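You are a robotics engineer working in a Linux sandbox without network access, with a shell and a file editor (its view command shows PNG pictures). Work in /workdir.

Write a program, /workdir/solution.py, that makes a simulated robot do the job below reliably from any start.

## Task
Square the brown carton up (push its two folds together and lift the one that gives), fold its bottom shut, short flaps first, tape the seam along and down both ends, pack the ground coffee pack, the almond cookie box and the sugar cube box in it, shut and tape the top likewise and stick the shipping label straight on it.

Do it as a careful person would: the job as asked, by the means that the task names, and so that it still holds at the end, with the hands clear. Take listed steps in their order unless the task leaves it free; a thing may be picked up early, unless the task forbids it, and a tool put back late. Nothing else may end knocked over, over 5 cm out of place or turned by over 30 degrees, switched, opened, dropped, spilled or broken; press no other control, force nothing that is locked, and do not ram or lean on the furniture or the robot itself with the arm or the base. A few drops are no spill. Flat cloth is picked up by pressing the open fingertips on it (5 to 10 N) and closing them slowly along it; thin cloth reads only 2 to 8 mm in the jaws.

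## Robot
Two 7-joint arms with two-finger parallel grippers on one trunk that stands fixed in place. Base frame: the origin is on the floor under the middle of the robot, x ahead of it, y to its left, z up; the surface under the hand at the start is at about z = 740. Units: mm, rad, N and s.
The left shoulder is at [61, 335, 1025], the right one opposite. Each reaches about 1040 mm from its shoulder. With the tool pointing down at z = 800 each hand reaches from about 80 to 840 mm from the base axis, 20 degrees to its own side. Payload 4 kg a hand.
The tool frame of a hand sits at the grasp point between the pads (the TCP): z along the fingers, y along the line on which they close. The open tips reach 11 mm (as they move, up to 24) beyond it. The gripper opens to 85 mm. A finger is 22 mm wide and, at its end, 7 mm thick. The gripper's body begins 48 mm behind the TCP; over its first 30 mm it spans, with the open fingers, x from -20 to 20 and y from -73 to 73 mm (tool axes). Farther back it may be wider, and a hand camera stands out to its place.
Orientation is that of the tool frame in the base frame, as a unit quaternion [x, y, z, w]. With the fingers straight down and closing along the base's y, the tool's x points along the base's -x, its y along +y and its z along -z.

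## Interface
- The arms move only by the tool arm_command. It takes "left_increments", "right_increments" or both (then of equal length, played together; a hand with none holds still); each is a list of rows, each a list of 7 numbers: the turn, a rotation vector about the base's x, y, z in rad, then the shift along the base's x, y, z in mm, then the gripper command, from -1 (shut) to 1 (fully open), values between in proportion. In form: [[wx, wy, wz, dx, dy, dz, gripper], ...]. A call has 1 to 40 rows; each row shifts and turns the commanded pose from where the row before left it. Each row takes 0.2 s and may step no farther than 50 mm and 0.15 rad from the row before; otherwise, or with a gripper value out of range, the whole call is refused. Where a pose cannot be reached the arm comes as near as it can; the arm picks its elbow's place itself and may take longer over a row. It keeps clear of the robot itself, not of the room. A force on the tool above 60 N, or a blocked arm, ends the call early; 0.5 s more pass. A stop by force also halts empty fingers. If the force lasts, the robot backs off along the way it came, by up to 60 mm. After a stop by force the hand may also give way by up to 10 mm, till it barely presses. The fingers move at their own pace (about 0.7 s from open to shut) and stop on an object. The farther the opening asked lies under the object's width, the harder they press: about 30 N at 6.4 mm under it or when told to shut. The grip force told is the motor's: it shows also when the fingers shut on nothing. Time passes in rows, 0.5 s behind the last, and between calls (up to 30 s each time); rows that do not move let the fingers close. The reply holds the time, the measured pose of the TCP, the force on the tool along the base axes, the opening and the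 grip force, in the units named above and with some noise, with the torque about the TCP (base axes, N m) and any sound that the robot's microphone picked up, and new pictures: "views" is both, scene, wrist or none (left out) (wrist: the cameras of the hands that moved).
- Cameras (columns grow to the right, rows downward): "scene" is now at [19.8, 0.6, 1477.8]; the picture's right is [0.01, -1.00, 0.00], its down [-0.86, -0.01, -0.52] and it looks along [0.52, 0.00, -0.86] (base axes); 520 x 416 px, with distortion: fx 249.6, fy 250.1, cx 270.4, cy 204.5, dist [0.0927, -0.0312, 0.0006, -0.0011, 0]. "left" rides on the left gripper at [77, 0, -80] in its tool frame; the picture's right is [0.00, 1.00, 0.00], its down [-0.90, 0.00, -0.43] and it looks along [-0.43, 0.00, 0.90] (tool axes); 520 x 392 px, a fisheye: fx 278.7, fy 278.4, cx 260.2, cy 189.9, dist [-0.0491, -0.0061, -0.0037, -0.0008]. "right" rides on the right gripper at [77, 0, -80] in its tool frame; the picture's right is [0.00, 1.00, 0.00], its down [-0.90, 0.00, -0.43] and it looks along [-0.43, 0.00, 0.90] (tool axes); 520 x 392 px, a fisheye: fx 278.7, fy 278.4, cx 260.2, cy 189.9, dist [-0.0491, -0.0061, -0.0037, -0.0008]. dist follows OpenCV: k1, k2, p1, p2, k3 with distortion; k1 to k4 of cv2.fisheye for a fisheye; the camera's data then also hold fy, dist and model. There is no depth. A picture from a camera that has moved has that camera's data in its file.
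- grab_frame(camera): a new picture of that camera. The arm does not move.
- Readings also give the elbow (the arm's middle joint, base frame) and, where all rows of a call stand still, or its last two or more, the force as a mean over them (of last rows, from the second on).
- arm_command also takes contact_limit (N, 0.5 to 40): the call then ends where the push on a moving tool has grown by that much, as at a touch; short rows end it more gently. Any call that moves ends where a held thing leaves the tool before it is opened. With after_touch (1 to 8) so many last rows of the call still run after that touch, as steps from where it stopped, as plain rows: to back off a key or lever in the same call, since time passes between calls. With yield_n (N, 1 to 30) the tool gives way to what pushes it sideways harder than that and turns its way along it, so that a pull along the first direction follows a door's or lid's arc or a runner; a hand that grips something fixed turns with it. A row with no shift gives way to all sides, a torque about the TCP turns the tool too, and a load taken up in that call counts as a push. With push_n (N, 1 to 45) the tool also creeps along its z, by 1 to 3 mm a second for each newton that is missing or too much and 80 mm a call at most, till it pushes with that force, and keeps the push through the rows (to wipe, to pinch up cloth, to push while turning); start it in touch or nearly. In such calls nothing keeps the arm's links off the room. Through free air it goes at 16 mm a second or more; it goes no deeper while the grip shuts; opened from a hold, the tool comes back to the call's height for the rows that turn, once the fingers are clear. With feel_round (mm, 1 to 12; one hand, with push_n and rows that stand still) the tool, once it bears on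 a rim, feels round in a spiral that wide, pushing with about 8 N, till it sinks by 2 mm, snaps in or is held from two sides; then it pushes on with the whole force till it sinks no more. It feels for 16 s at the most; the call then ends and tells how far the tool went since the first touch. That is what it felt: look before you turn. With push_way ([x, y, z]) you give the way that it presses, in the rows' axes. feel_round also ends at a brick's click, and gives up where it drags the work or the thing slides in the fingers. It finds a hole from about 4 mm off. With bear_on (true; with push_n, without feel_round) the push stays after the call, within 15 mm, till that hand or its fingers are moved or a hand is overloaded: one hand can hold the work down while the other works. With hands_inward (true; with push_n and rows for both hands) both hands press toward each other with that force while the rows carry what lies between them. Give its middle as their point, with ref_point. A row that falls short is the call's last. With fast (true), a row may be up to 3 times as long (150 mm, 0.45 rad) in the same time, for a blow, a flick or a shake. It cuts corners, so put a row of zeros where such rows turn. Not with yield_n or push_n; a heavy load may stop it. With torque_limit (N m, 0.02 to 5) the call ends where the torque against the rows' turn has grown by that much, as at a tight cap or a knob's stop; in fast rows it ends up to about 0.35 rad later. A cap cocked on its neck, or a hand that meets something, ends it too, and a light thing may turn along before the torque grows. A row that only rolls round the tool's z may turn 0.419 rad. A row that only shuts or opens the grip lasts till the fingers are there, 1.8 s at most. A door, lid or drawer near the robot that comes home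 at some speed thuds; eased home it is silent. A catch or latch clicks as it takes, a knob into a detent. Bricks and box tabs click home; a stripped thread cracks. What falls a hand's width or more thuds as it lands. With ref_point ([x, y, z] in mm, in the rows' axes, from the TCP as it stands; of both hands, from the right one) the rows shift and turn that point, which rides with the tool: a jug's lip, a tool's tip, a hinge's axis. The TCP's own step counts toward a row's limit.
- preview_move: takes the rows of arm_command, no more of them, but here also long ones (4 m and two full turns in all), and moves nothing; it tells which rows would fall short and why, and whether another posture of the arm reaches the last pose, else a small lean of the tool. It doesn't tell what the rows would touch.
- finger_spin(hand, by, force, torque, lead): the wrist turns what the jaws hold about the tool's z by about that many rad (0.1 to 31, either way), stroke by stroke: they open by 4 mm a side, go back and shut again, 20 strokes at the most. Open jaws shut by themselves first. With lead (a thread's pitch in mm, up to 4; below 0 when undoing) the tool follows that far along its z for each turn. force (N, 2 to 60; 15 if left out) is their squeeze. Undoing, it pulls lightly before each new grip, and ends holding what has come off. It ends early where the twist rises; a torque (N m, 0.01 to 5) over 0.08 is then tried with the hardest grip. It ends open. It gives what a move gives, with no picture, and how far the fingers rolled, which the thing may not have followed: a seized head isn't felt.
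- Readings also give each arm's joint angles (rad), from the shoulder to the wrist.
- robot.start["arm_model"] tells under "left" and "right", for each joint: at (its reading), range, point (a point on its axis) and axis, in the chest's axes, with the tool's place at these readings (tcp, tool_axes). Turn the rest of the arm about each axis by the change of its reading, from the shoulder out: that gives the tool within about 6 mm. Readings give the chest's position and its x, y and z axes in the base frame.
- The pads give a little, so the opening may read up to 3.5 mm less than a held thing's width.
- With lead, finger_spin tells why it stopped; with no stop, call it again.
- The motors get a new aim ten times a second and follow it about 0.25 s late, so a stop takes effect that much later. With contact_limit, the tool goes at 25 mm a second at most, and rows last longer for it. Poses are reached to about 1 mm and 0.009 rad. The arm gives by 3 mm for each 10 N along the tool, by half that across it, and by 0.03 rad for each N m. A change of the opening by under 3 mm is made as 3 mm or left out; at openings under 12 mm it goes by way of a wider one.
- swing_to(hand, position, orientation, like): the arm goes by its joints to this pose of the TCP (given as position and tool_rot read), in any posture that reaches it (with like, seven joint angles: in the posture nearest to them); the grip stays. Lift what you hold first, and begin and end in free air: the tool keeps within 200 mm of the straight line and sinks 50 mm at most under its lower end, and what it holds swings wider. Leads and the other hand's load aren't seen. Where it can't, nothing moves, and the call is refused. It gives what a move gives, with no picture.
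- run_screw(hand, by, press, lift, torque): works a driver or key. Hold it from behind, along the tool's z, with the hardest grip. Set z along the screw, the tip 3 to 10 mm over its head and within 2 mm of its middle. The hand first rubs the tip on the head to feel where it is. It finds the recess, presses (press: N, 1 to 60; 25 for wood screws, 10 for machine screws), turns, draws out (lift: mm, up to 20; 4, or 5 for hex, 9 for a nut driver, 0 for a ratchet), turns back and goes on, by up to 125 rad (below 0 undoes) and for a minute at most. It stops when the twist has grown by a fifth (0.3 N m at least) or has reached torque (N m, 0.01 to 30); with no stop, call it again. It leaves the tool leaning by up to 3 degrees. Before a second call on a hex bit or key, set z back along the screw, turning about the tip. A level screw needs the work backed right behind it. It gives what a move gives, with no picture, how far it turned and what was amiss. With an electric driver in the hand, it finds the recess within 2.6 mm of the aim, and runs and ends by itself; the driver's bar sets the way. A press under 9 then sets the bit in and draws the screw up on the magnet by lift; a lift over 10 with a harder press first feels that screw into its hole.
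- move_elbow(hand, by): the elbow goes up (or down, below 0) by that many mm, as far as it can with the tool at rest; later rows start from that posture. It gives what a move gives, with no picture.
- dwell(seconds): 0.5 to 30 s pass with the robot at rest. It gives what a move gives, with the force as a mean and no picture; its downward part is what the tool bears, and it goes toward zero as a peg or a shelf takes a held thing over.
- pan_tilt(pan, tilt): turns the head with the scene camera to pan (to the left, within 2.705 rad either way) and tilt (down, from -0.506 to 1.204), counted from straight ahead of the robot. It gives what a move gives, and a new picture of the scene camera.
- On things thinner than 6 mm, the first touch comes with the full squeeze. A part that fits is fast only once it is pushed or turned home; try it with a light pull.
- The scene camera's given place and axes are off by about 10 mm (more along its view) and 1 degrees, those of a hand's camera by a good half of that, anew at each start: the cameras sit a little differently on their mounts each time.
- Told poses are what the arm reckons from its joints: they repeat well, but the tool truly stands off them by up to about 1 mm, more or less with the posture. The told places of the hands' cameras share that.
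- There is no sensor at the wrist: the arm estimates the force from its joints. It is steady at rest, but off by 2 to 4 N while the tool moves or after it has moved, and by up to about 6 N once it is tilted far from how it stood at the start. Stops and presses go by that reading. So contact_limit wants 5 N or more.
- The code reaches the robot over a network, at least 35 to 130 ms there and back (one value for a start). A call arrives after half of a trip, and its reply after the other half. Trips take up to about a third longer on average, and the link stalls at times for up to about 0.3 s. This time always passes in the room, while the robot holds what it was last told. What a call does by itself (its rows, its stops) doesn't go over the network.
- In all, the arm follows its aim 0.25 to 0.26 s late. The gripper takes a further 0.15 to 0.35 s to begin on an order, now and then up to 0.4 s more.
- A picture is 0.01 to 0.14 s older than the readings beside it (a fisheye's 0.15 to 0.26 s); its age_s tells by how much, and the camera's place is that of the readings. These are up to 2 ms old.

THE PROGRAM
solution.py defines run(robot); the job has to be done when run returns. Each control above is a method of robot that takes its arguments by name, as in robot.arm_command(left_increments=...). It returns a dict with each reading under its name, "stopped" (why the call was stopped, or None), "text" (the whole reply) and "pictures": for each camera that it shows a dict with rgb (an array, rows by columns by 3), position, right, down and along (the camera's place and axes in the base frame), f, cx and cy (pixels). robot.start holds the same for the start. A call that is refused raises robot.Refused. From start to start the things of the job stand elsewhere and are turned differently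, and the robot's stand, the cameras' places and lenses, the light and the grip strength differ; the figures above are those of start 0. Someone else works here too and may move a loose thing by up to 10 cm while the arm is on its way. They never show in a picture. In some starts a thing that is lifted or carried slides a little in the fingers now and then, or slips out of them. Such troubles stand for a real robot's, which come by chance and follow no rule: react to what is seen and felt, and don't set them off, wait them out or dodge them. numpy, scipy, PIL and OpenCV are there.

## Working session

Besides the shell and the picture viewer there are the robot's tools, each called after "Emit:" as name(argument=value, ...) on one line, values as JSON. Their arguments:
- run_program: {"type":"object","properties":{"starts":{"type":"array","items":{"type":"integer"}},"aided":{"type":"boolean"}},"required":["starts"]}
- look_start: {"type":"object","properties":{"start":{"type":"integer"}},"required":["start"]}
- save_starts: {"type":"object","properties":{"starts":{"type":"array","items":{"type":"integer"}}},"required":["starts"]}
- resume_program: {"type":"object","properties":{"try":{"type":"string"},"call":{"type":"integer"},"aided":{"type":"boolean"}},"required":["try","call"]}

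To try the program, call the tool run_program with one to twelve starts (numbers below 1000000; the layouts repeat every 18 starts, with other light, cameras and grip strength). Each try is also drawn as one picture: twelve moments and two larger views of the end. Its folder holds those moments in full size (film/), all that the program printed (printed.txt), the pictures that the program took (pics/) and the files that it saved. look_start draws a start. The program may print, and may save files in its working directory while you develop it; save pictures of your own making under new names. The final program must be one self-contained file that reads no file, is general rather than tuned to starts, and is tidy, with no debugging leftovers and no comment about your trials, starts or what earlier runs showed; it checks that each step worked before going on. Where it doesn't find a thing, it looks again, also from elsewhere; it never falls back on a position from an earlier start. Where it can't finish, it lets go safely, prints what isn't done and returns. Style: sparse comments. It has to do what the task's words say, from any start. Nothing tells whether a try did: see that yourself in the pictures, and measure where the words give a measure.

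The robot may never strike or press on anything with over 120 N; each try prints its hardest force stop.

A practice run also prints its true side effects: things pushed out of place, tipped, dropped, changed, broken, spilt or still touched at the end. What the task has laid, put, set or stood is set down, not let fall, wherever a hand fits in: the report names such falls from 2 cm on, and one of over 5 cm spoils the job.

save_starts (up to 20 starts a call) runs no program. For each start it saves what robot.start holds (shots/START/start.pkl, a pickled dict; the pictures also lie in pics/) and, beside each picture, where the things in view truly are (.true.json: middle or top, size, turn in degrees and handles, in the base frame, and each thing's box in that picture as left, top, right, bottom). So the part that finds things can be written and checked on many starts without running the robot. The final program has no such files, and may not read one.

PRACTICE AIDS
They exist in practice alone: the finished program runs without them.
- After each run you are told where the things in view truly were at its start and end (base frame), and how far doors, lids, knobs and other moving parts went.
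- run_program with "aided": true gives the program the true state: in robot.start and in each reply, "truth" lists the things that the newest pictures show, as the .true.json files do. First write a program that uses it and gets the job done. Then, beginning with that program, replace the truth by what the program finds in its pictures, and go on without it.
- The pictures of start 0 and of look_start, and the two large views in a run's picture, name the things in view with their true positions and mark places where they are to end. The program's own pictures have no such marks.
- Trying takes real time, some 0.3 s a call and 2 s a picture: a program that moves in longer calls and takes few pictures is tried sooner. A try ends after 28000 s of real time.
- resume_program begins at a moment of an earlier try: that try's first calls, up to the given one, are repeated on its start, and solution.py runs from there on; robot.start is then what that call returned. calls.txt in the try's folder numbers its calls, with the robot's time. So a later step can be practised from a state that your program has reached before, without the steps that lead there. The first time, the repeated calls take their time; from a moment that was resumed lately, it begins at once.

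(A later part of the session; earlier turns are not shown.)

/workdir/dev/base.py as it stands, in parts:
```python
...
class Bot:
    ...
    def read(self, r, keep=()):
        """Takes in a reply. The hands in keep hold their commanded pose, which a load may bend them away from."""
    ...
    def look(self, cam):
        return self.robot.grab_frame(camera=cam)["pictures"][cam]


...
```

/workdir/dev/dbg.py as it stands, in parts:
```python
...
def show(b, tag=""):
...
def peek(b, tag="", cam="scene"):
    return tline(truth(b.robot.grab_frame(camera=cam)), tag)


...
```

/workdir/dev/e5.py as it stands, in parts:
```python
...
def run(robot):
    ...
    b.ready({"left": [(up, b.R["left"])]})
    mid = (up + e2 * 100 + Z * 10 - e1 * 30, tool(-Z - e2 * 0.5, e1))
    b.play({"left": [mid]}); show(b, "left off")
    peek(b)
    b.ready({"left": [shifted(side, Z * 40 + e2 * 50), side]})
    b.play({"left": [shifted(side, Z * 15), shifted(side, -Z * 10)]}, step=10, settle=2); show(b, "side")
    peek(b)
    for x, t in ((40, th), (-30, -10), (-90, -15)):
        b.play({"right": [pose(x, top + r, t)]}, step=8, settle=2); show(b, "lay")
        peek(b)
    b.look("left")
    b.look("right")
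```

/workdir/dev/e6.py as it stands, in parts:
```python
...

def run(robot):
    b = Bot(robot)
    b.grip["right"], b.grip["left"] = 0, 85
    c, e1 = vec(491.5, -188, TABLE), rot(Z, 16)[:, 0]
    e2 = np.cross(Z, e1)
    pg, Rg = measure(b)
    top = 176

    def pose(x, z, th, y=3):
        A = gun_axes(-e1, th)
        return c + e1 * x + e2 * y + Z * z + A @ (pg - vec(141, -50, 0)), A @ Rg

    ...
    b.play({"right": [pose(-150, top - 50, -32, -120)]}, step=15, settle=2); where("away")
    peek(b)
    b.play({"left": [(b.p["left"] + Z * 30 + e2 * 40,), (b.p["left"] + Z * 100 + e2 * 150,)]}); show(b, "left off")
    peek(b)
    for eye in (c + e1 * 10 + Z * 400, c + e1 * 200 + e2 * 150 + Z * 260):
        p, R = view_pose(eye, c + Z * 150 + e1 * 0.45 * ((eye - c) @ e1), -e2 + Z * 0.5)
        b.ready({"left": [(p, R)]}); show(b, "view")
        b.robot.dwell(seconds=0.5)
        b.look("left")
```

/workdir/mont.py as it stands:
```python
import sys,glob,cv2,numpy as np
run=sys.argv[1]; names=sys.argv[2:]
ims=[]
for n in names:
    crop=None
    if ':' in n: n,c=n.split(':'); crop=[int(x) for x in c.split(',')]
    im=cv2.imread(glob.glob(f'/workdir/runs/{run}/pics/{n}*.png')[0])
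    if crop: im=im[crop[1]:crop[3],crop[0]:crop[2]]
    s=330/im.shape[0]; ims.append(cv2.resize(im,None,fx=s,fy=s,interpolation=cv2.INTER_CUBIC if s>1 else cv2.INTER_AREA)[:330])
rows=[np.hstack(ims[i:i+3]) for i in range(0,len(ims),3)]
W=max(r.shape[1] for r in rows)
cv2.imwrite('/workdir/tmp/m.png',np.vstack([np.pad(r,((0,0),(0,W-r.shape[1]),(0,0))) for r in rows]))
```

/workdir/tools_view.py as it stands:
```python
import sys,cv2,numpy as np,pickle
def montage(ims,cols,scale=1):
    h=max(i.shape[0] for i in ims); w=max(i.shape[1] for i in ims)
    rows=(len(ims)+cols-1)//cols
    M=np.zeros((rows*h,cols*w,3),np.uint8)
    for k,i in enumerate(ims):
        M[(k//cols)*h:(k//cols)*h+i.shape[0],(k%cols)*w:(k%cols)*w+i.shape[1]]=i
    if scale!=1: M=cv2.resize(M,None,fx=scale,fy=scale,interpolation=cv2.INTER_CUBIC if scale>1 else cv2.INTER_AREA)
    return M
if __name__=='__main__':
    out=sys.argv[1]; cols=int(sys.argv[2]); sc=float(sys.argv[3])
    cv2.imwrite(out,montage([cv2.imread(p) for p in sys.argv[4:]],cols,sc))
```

Emit:
resume_program(try="019_start22", call=89, aided=true)

```text
start 22: the program ran to its end; ended at 189 s after 27 calls; force stops 0; side effects: none; picture: runs/020_start22/film.png
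truly, at the start (base frame, mm): brown carton middle [401.0, -117.0, 742.0], turned -80.0 degrees; ground coffee pack middle [268.0, 71.0, 760.0], turned 168.0 degrees; brown carton inside top [357.0, -125.0, 813.0], turned -80.0 degrees; almond cookie box middle [273.0, 234.0, 759.0], turned 123.0 degrees; sugar cube box middle [446.0, 121.0, 755.0], turned -172.0 degrees; shipping label middle [545.0, 132.0, 815.0], turned -78.0 degrees; label feeder middle [574.0, 138.0, 777.0], turned -78.0 degrees; red napkin middle [552.0, 371.0, 748.0], its own corners [[522.0, 498.0, 741.0], [591.0, 316.0, 754.0], [569.0, 418.0, 755.0], [680.0, 365.0, 749.0]], 36% lying open; brown carton left wall middle [396.0, -87.0, 748.0], turned to 2.0 degrees (shut 90.0, open 0.0); brown carton left top flap middle [477.0, -73.0, 748.0], turned to 0.0 degrees (shut 90.0, open 0.0); brown carton front top flap middle [486.0, -101.0, 742.0], turned to 0.0 degrees (shut 90.0, open 0.0); brown carton back wall middle [426.0, -254.0, 751.0], turned to 178.0 degrees (shut 90.0, open 0.0); brown carton back top flap middle [511.0, -239.0, 751.0], turned to 0.0 degrees (shut 90.0, open 0.0); brown carton left bottom flap middle [315.0, -102.0, 748.0], turned to 0.0 degrees (shut 90.0, open 0.0); brown carton front bottom flap middle [316.0, -132.0, 742.0], turned to 0.0 degrees (shut 90.0, open 0.0); brown carton back bottom flap middle [341.0, -270.0, 751.0], turned to 0.0 degrees (shut 90.0, open 0.0)
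truly, at the end (base frame, mm): brown carton middle [472.0, -115.0, 861.0], turned -163.0 degrees; ground coffee pack middle [268.0, 71.0, 760.0], turned 168.0 degrees; brown carton inside top [493.0, -184.0, 906.0], turned -163.0 degrees; almond cookie box middle [273.0, 234.0, 759.0], turned 123.0 degrees; sugar cube box middle [446.0, 121.0, 755.0], turned -172.0 degrees; shipping label middle [545.0, 132.0, 815.0], turned -78.0 degrees; brown carton left wall middle [590.0, -154.0, 861.0], turned to 89.9 degrees (shut 90.0, open 0.0); brown carton left bottom flap middle [556.0, -164.0, 910.0], turned to 86.7 degrees (shut 90.0, open 0.0); brown carton front bottom flap middle [480.0, -141.0, 935.0], turned to 50.1 degrees (shut 90.0, open 0.0); brown carton left top flap middle [590.0, -154.0, 779.0], turned to 0.0 degrees (shut 90.0, open 0.0); brown carton back bottom flap middle [506.0, -226.0, 935.0], turned to 49.9 degrees (shut 90.0, open 0.0); brown carton front top flap middle [472.0, -115.0, 775.0], turned to 0.2 degrees (shut 90.0, open 0.0); brown carton back wall middle [514.0, -253.0, 861.0], turned to 90.1 degrees (shut 90.0, open 0.0); brown carton right bottom flap middle [430.0, -203.0, 910.0], turned to 86.7 degrees (shut 90.0, open 0.0); carton leaflet middle [790.0, -172.0, 873.0], turned -94.0 degrees; label feeder middle [574.0, 138.0, 777.0], turned -78.0 degrees
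truly, parts that move: brown carton left wall turns from 90 (shut) to 0 (open) degrees: 2 at the start, 2 to 92.2 on the way, 89.9 at the end; brown carton left top flap turns from 90 (shut) to 0 (open) degrees: 0 at the start, 0 to 0 on the way, 0 at the end; brown carton front top flap turns from 90 (shut) to 0 (open) degrees: 0 at the start, 0 to 0.3 on the way, 0.2 at the end; brown carton back wall turns from 90 (shut) to 0 (open) degrees: 178 at the start, 87.8 to 178 on the way, 90.1 at the end; brown carton back top flap turns from 90 (shut) to 0 (open) degrees: 0 at the start, 0 to 1.5 on the way, 1.2 at the end; brown carton left bottom flap turns from 90 (shut) to 0 (open) degrees: 0 at the start, 0 to 90 on the way, 86.7 at the end; brown carton front bottom flap turns from 90 (shut) to 0 (open) degrees: 0 at the start, 0 to 90.3 on the way, 50.1 at the end; brown carton back bottom flap turns from 90 (shut) to 0 (open) degrees: 0 at the start, 0 to 90.3 on the way, 49.9 at the end
```

```bash
cd /workdir && ./lg 020_start22 1 80 150 | sed 's/|l 47[0-9],-12[0-9],92[0-9] //'; ls runs/020_start22/pics | grep png | tail -11 | tr '\n' ' '
```

```text
   gun tau -9.3 grip at [-60. 153. 253.] tilt 0 d [ 93.  -9. -15.]
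start t=151.9 |l 471,-121,937 F0.1,-0.7,1.4 w85 |r 224,-367,1029 F0.3,1.1,1.1 w0
      >> taken
   roller -125.6 -184.0 33.8 th -89.7
tilted t=158.6 |l 471,-121,937 F-1.1,1.0,0.8 w85 |r 343,-492,1082 F0.8,1.5,1.4 w0
   roller -99.2 1.9 183.8 th -48.2
corner t=160.6 |l 471,-121,937 F-1.2,0.9,0.7 w85 |r 333,-493,1075 F1.1,2.2,2.9 w0
   roller -110.5 4.4 176.0 th -47.7
   T  c=472,-115,861 yaw=-163.0 tilt=90 bb=50 bw=90 fb=50 lb=87 rb=87 rw=90
down t=161.9 |l 471,-121,937 F-0.9,0.8,1.0 w85 |r 334,-494,1067 F0.4,1.9,2.5 w0
      >> right hand out of reach, approached as far as the arm can: row 2 (row 2: joint 6 at its end (1 is at the shoulder); short by 6.0 mm and 0.017
   roller -107.4 1.4 168.5 th -47.7
   T  c=472,-115,861 yaw=-163.0 tilt=90 bb=50 bw=90 fb=50 lb=87 rb=87 rw=90
cut -42 t=164.3 |l 471,-121,937 F-0.9,0.8,1.0 w85 |r 348,-491,1024 F1.4,0.7,4.2 w0
      >> right hand out of reach, approached as far as the arm can: row 8 (row 8: joint 6 at its end (1 is at the shoulder); short by 6.0 mm and 0.035
   roller -103.9 -0.4 115.2 th -42.3
   T  c=472,-115,861 yaw=-163.0 tilt=90 bb=50 bw=90 fb=50 lb=87 rb=87 rw=90
cut -37 t=166.3 |l 471,-121,937 F-1.2,0.9,1.2 w85 |r 365,-485,1028 F0.6,1.7,2.9 w0
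   roller -108.6 2.6 108.0 th -37.0
   T  c=472,-115,861 yaw=-163.0 tilt=90 bb=50 bw=90 fb=50 lb=87 rb=87 rw=90
cut -32 t=168.3 |l 471,-121,937 F-1.0,0.9,1.5 w85 |r 380,-480,1036 F0.3,0.6,3.8 w0
   roller -110.1 3.4 108.6 th -31.9
   T  c=472,-115,861 yaw=-163.0 tilt=90 bb=50 bw=90 fb=50 lb=87 rb=87 rw=90
pull t=170.5 |l 471,-121,937 F-1.0,0.9,1.5 w85 |r 366,-484,1031 F0.6,1.7,5.0 w0
   roller -125.3 3.3 104.1 th -31.9
   T  c=472,-115,861 yaw=-163.0 tilt=90 bb=50 bw=90 fb=50 lb=87 rb=87 rw=90
pull t=173.0 |l 471,-121,937 F-1.0,0.8,1.6 w85 |r 340,-492,1032 F1.6,0.9,5.0 w0
   roller -151.5 3.4 104.3 th -31.9
   T  c=472,-115,861 yaw=-163.0 tilt=90 bb=50 bw=90 fb=50 lb=87 rb=87 rw=90
away t=174.0 |l 471,-121,937 F-1.0,0.8,1.5 w85 |r 343,-500,1032 F0.1,0.8,3.5 w0
      >> right hand out of reach, approached as far as the arm can: row 1 (row 1: joint 6 at its end (1 is at the shoulder); short by 6.0 mm and 0.035
   roller -143.0 -8.0 104.1 th -31.6
   T  c=472,-115,861 yaw=-163.0 tilt=90 bb=50 bw=90 fb=50 lb=87 rb=87 rw=90
left off t=175.8 |l 430,23,1036 F-1.3,0.3,0.0 w85 |r 343,-500,1032 F-0.1,0.3,3.0 w0
   T  c=472,-115,861 yaw=-163.0 tilt=90 bb=50 bw=90 fb=50 lb=87 rb=87 rw=90
   ready left 0.10 0.60 [ 0.41  0.64 -0.6   1.2   0.16  0.99  0.4 ]
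view t=184.8 |l 490,-152,1034 F-0.8,0.2,-0.2 w85 |r 343,-500,1032 F0.9,0.6,1.8 w0
   ready left 0.62 0.62 None
view t=188.1 |l 597,-53,922 F-3.0,1.1,-0.9 w85 |r 343,-500,1032 F0.9,0.6,1.5 w0
119_scene.png 121_scene.png 123_scene.png 125_scene.png 127_scene.png 129_scene.png 131_scene.png 133_scene.png 135_scene.png 140_left.png 143_left.png 
```

```bash
cd /workdir; python3 - <<'E'
s5=open('/workdir/dev/e5.py').read()
s6=open('/workdir/dev/e6.py').read()
s5=s5.replace("def run(robot):","def first(robot):").replace('''    b.look("left")
    b.look("right")
''','''    return b
''').replace('    b.look("left")\n','').replace('''settle=2); show(b, "lay")
        peek(b)''','''settle=2); show(b, "lay")''')
t=s6[s6.index("def run(robot)"):].replace('''    b = Bot(robot)
    b.grip["right"], b.grip["left"] = 0, 85
''','''    b = first(robot)
''')
open('/workdir/dev/e6.py','w').write(s5+"\n\n"+t)
E
./build.sh dev/base.py dev/cam.py dev/kin.py dev/dbg.py dev/e6.py
```

```text
516 solution.py
```

Emit:
resume_program(try="018_start22", call=62, aided=true)

```text
start 22: the program ran to its end; ended at 192 s after 48 calls; force stops 0; side effects: gp gun is still touched; picture: runs/021_start22/film.png
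truly, at the start (base frame, mm): brown carton middle [401.0, -117.0, 742.0], turned -80.0 degrees; ground coffee pack middle [268.0, 71.0, 760.0], turned 168.0 degrees; brown carton inside top [357.0, -125.0, 813.0], turned -80.0 degrees; almond cookie box middle [273.0, 234.0, 759.0], turned 123.0 degrees; sugar cube box middle [446.0, 121.0, 755.0], turned -172.0 degrees; shipping label middle [545.0, 132.0, 815.0], turned -78.0 degrees; label feeder middle [574.0, 138.0, 777.0], turned -78.0 degrees; red napkin middle [552.0, 371.0, 748.0], its own corners [[522.0, 498.0, 741.0], [591.0, 316.0, 754.0], [569.0, 418.0, 755.0], [680.0, 365.0, 749.0]], 36% lying open; brown carton left wall middle [396.0, -87.0, 748.0], turned to 2.0 degrees (shut 90.0, open 0.0); brown carton left top flap middle [477.0, -73.0, 748.0], turned to 0.0 degrees (shut 90.0, open 0.0); brown carton front top flap middle [486.0, -101.0, 742.0], turned to 0.0 degrees (shut 90.0, open 0.0); brown carton back wall middle [426.0, -254.0, 751.0], turned to 178.0 degrees (shut 90.0, open 0.0); brown carton back top flap middle [511.0, -239.0, 751.0], turned to 0.0 degrees (shut 90.0, open 0.0); brown carton left bottom flap middle [315.0, -102.0, 748.0], turned to 0.0 degrees (shut 90.0, open 0.0); brown carton front bottom flap middle [316.0, -132.0, 742.0], turned to 0.0 degrees (shut 90.0, open 0.0); brown carton back bottom flap middle [341.0, -270.0, 751.0], turned to 0.0 degrees (shut 90.0, open 0.0)
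truly, at the end (base frame, mm): brown carton middle [475.0, -124.0, 861.0], turned -164.0 degrees; ground coffee pack middle [268.0, 71.0, 760.0], turned 168.0 degrees; brown carton inside top [495.0, -192.0, 906.0], turned -164.0 degrees; almond cookie box middle [273.0, 234.0, 759.0], turned 123.0 degrees; sugar cube box middle [446.0, 121.0, 755.0], turned -172.0 degrees; shipping label middle [545.0, 132.0, 815.0], turned -78.0 degrees; red tape gun middle [348.0, -356.0, 1010.0], turned 14.0 degrees; brown carton left wall middle [596.0, -163.0, 861.0], turned to 92.2 degrees (shut 90.0, open 0.0); brown carton left bottom flap middle [562.0, -174.0, 908.0], turned to 89.9 degrees (shut 90.0, open 0.0); brown carton front bottom flap middle [485.0, -158.0, 912.0], turned to 90.2 degrees (shut 90.0, open 0.0); brown carton left top flap middle [596.0, -163.0, 779.0], turned to 0.0 degrees (shut 90.0, open 0.0); brown carton back bottom flap middle [511.0, -225.0, 912.0], turned to 90.1 degrees (shut 90.0, open 0.0); brown carton front top flap middle [475.0, -124.0, 775.0], turned to 0.6 degrees (shut 90.0, open 0.0); brown carton right bottom flap middle [434.0, -209.0, 908.0], turned to 89.9 degrees (shut 90.0, open 0.0); brown carton back wall middle [521.0, -260.0, 861.0], turned to 87.8 degrees (shut 90.0, open 0.0); carton leaflet middle [790.0, -172.0, 873.0], turned -94.0 degrees
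truly, parts that move: brown carton left wall turns from 90 (shut) to 0 (open) degrees: 2 at the start, 2 to 92.2 on the way, 92.2 at the end; brown carton left top flap turns from 90 (shut) to 0 (open) degrees: 0 at the start, 0 to 0 on the way, 0 at the end; brown carton front top flap turns from 90 (shut) to 0 (open) degrees: 0 at the start, -2.4 to 0.6 on the way, 0.6 at the end; brown carton back wall turns from 90 (shut) to 0 (open) degrees: 178 at the start, 87.8 to 178 on the way, 87.8 at the end; brown carton back top flap turns from 90 (shut) to 0 (open) degrees: 0 at the start, 0 to 1.7 on the way, 1.7 at the end; brown carton left bottom flap turns from 90 (shut) to 0 (open) degrees: 0 at the start, 0 to 90 on the way, 89.9 at the end; brown carton front bottom flap turns from 90 (shut) to 0 (open) degrees: 0 at the start, 0 to 90.3 on the way, 90.2 at the end; brown carton back bottom flap turns from 90 (shut) to 0 (open) degrees: 0 at the start, 0 to 90.3 on the way, 90.1 at the end
```

```bash
cd /workdir && ./lg 021_start22 1 90 150 | sed -n '/^start/,$p' | sed 's/|l 47[0-9],-12[0-9],92[0-9] //' | grep -v "   T \|>> heard"; P=($(ls runs/021_start22/pics | grep png | tail -11 | sed 's/.png//')); echo ${P[@]}; python3 mont.py 021_start22 ${P[1]}:260,120,440,280 ${P[4]}:260,120,440,280 ${P[6]}:260,120,440,280 ${P[8]}:260,120,440,280 ${P[9]} ${P[10]}
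```

```text
start t=153.6 heard=rip, rip F-2.2,1.0,23.5 w86 |r 384,-210,1126 F3.3,0.7,6.6 w22
   roller -89.9 0.6 185.7 th -15.1
tilted t=158.0 heard=rip, rip F-2.2,1.2,23.6 w86 |r 272,-242,1082 F-0.9,0.5,2.2 w22
   roller -100.7 1.3 184.2 th -48.0
corner t=159.9 F-2.4,1.4,23.7 w86 |r 263,-244,1073 F-0.1,2.7,-1.2 w22
   roller -110.7 3.6 174.2 th -47.5
down t=163.1 F-2.4,1.4,23.6 w86 |r 263,-244,1006 F-2.6,1.7,-1.2 w22
   roller -110.3 2.5 108.4 th -47.8
cut -42 t=165.1 heard=snap F-2.1,1.2,23.5 w86 |r 277,-239,1018 F-6.0,0.4,0.5 w22
   roller -111.3 4.8 108.2 th -42.0
cut -37 t=167.1 F-1.8,1.3,23.3 w86 |r 288,-234,1028 F-11.4,-2.9,6.6 w22
   roller -117.1 8.9 108.2 th -36.3
cut -32 t=169.1 F0.0,1.3,23.0 w86 |r 302,-229,1038 F-15.0,-3.5,9.8 w23
   roller -118.1 10.0 110.2 th -31.3
pull t=171.2 F-0.6,1.4,23.6 w86 |r 295,-234,1030 F0.3,1.8,-1.3 w22
   roller -121.2 4.1 104.7 th -32.9
pull t=173.6 F-0.7,1.5,23.6 w86 |r 270,-242,1030 F0.5,1.3,-1.6 w22
   roller -150.2 1.9 103.9 th -32.0
away t=176.6 F-0.9,1.6,23.3 w86 |r 304,-360,1052 F-0.8,0.9,-2.0 w22
   roller -151.5 -119.0 124.9 th -31.6
left off t=178.4 |l 434,24,1019 F-2.2,-1.3,-0.1 w85 |r 304,-360,1052 F-1.0,1.0,-2.4 w22
   ready left 0.11 0.60 [ 0.41  0.64 -0.6   1.2   0.16  0.99  0.4 ]
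view t=187.1 |l 489,-152,1034 F-0.7,-0.8,-0.9 w85 |r 304,-360,1052 F-0.7,1.4,-2.5 w22
   ready left 0.62 0.62 None
view t=190.6 |l 598,-53,922 F-2.5,0.2,-0.6 w85 |r 304,-360,1052 F-0.8,2.3,-2.5 w22
110_scene 112_scene 114_scene 116_scene 118_scene 120_scene 122_scene 124_scene 126_scene 131_left 134_left
```

View /workdir/tmp/m.png

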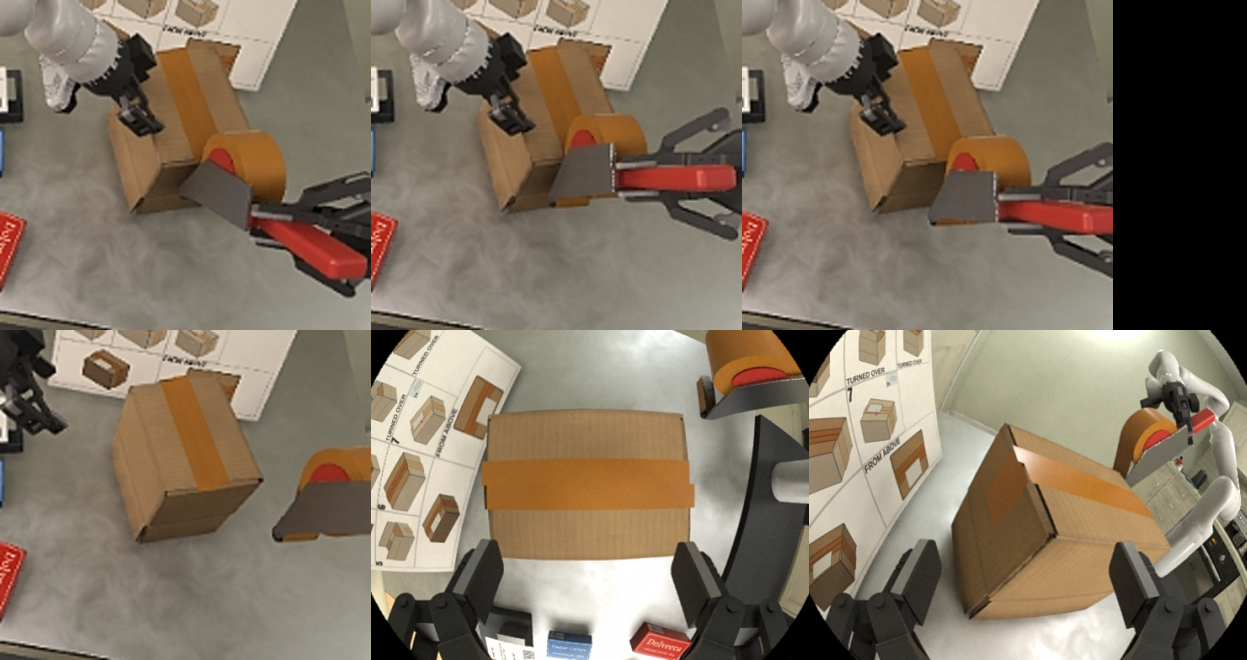

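```bash
cd /workdir
cat maps.py; cat dv.py | head -50; ./lg 016_start40 5 12 110; ./lg 021_start22 1 90 150 | grep "   T " | sed -n '3,8p' | cut -c1-50
```

```text
from dv import *
import re
def layout(s):
    T=things(s)
    for k in range(1,12):
        if os.path.exists(f'/workdir/shots/{s+18*k}'):
            for n,t in things(s+18*k).items(): T.setdefault(n,t)
    if 'brown carton' not in T:
        t=T.get('brown carton inside')
        if t:
            hh=np.cross(Z,rot(Z,t['yaw'])[:,0]); T['brown carton']=dict(centre=list(vec(*t.get('centre',t.get('top')))+hh*44.5),yaw=t['yaw'])
    return T
def rect(c,yaw,a0,a1,b0,b1):
    R=rot(Z,yaw)[:2,:2]; return np.array([[a0,b0],[a1,b0],[a1,b1],[a0,b1]])@R.T+np.array(c[:2])
def draw(s,sc=0.27):
    T=layout(s); im=np.full((int(860*sc),int(1150*sc),3),255,np.uint8)
    px=lambda P:np.stack([(450-P[...,1])*sc,(1020-P[...,0])*sc],-1).astype(np.int32)
    for x in range(200,1001,100): cv2.line(im,*map(tuple,px(np.array([[x,450],[x,-700]]))),(225,225,225) if x!=500 else (150,150,150))
    for y in range(-600,401,100): cv2.line(im,*map(tuple,px(np.array([[160,y],[1020,y]]))),(225,225,225) if y else (150,150,150))
    col={'ground coffee pack':(0,0,220),'almond cookie box':(0,200,230),'sugar cube box':(220,100,0),'label feeder':(60,60,60),'shipping label':(200,200,200),'carton leaflet':(120,200,120)}
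    for n,c in col.items():
        if n in T:
            t=T[n]; a,b=t['size'][0]/2,t['size'][1]/2; cv2.fillPoly(im,[px(rect(t['centre'],t['yaw'],-a,a,-b,b))],c)
    t=T.get('brown carton',dict(centre=[0,0],yaw=0)); cv2.fillPoly(im,[px(rect(t['centre'],t['yaw'],-100,240,-120,120))],(90,140,190)); cv2.polylines(im,[px(rect(t['centre'],t['yaw'],-100,-95,-120,120))],True,(0,0,0))
    if 'red tape gun' in T:
        t=T['red tape gun']; cv2.fillPoly(im,[px(rect(t['centre'],t['yaw'],-22,152,-62,62))],(0,120,255)); cv2.fillPoly(im,[px(rect(t['centre'],t['yaw'],-152,-22,-28,-6))],(0,0,200))
    if 'red napkin' in T: cv2.circle(im,tuple(map(int,px(np.array(T['red napkin']['centre'][:2])))),int(90*sc),(150,150,255))
    cv2.putText(im,str(s),(5,20),0,0.6,(0,0,0),2); cv2.rectangle(im,(0,0),im.shape[1::-1],(0,0,0))
    return im
if __name__=='__main__':
    save('a',montage([draw(s) for s in range(18)],5))
import json,glob,os,sys
exec(open('/workdir/dev/base.py').read()); exec(open('/workdir/dev/cam.py').read())
from tools_view import montage
def loadpic(path):
    path=path.replace('.png','')
    d=json.load(open(path+'.json')); d['rgb']=cv2.imread(path+'.png')[...,::-1].copy(); return d
def load(path): return View(loadpic(path))
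def plane(v,o,ex,ey,rx,ry,res=0.25,grid=10):
    a=np.arange(rx[0],rx[1],res); b=np.arange(ry[1],ry[0],-res)
    P=np.asarray(o,float)+a[None,:,None]*np.asarray(ex,float)+b[:,None,None]*np.asarray(ey,float)
    im=v.sample(P)[...,::-1].copy()
    if grid:
        ov=im.copy()
        for g in range(int(np.ceil(rx[0]/grid))*grid,int(rx[1]),grid):
            c=int(round((g-rx[0])/res)); cv2.line(ov,(c,0),(c,im.shape[0]),(255,255,0) if g%(5*grid) else (0,255,0),1)
            if g%(2*grid)==0: cv2.putText(im,str(g),(c+2,12),0,0.4,(0,255,255),1); cv2.putText(ov,str(g),(c+2,12),0,0.4,(0,255,255),1)
        for g in range(int(np.ceil(ry[0]/grid))*grid,int(ry[1]),grid):
            c=int(round((ry[1]-g)/res)); cv2.line(ov,(0,c),(im.shape[1],c),(255,255,0) if g%(5*grid) else (0,255,0),1)
            if g%(2*grid)==0: cv2.putText(im,str(g),(2,c-2),0,0.4,(0,255,255),1); cv2.putText(ov,str(g),(2,c-2),0,0.4,(0,255,255),1)
        im=cv2.addWeighted(im,0.7,ov,0.3,0)
    return im
def save(n,im): cv2.imwrite('/workdir/tmp/'+n+'.png',im)
exec(open('/workdir/dev/kin.py').read())
import pickle
def start(s): return pickle.load(open(f'/workdir/shots/{s}/start.pkl','rb'))
def things(s):
    T={}
    for c in ('scene','left','right'):
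        for t in json.load(open(f'/workdir/shots/{s}/pics/000_{c}.true.json'))['things']: T[t['name']]=t
    return T
def follow(arm,q,poses,verbose=True):
    p,R,_,_=arm.forward(q); allok=True
    for name,p1,R1 in poses:
        a=turn_between(R,R1); n=int(max(np.linalg.norm(p1-p)/30,np.linalg.norm(a)/0.1))+1; ok=True; m=9
        for k in range(1,n+1):
            q,o=arm.inverse(p+(p1-p)*k/n,Rot.from_rotvec(a*k/n).as_matrix()@R,q); ok&=o
        p,R=p1,R1; pts=arm.forward(q)[2]; allok&=ok
        if verbose: print(name.ljust(10),'ok ' if ok else 'BAD',np.round(q,2),'elbow',np.round(pts[3]),'wrist',np.round(pts[5]))
    return q,allok
open t=15.0 |l 403,-128,962 F-0.5,0.0,8.7 w50 |r 452,-409,895 F0.4,-1.0,1.3 w50
   T  c=402,-122,842 yaw=100.0 tilt=99 bw=81 lw=99 rw=99
over t=18.1 |l 418,-217,911 F0.5,-0.2,2.8 w50 |r 462,-466,956 F1.1,-1.6,1.2 w50
   T  c=407,-158,817 yaw=100.0 tilt=134 bw=46 lw=134
back t=21.2 |l 392,-63,965 F0.7,0.5,0.3 w50 |r 462,-466,956 F0.9,-1.5,1.5 w50
   T  c=393,-81,843 yaw=-80.0 tilt=85 bw=95 lw=85 rw=85
let go t=22.7 |l 392,-63,1016 F-0.8,-0.6,0.7 w50 |r 462,-466,956 F0.9,-1.4,1.5 w50
   T  c=390,-59,838 yaw=-80.0 tilt=72 bw=108 lw=72 rw=72
   T  c=471,-116,861 yaw=-164.0 tilt=90 bb=90 bw=8
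   T  c=472,-119,861 yaw=-164.0 tilt=90 bb=90 bw=8
   T  c=472,-119,861 yaw=-164.0 tilt=90 bb=90 bw=8
   T  c=472,-119,861 yaw=-164.0 tilt=90 bb=90 bw=8
   T  c=472,-119,861 yaw=-164.0 tilt=90 bb=90 bw=8
   T  c=472,-119,861 yaw=-164.0 tilt=90 bb=90 bw=8
```

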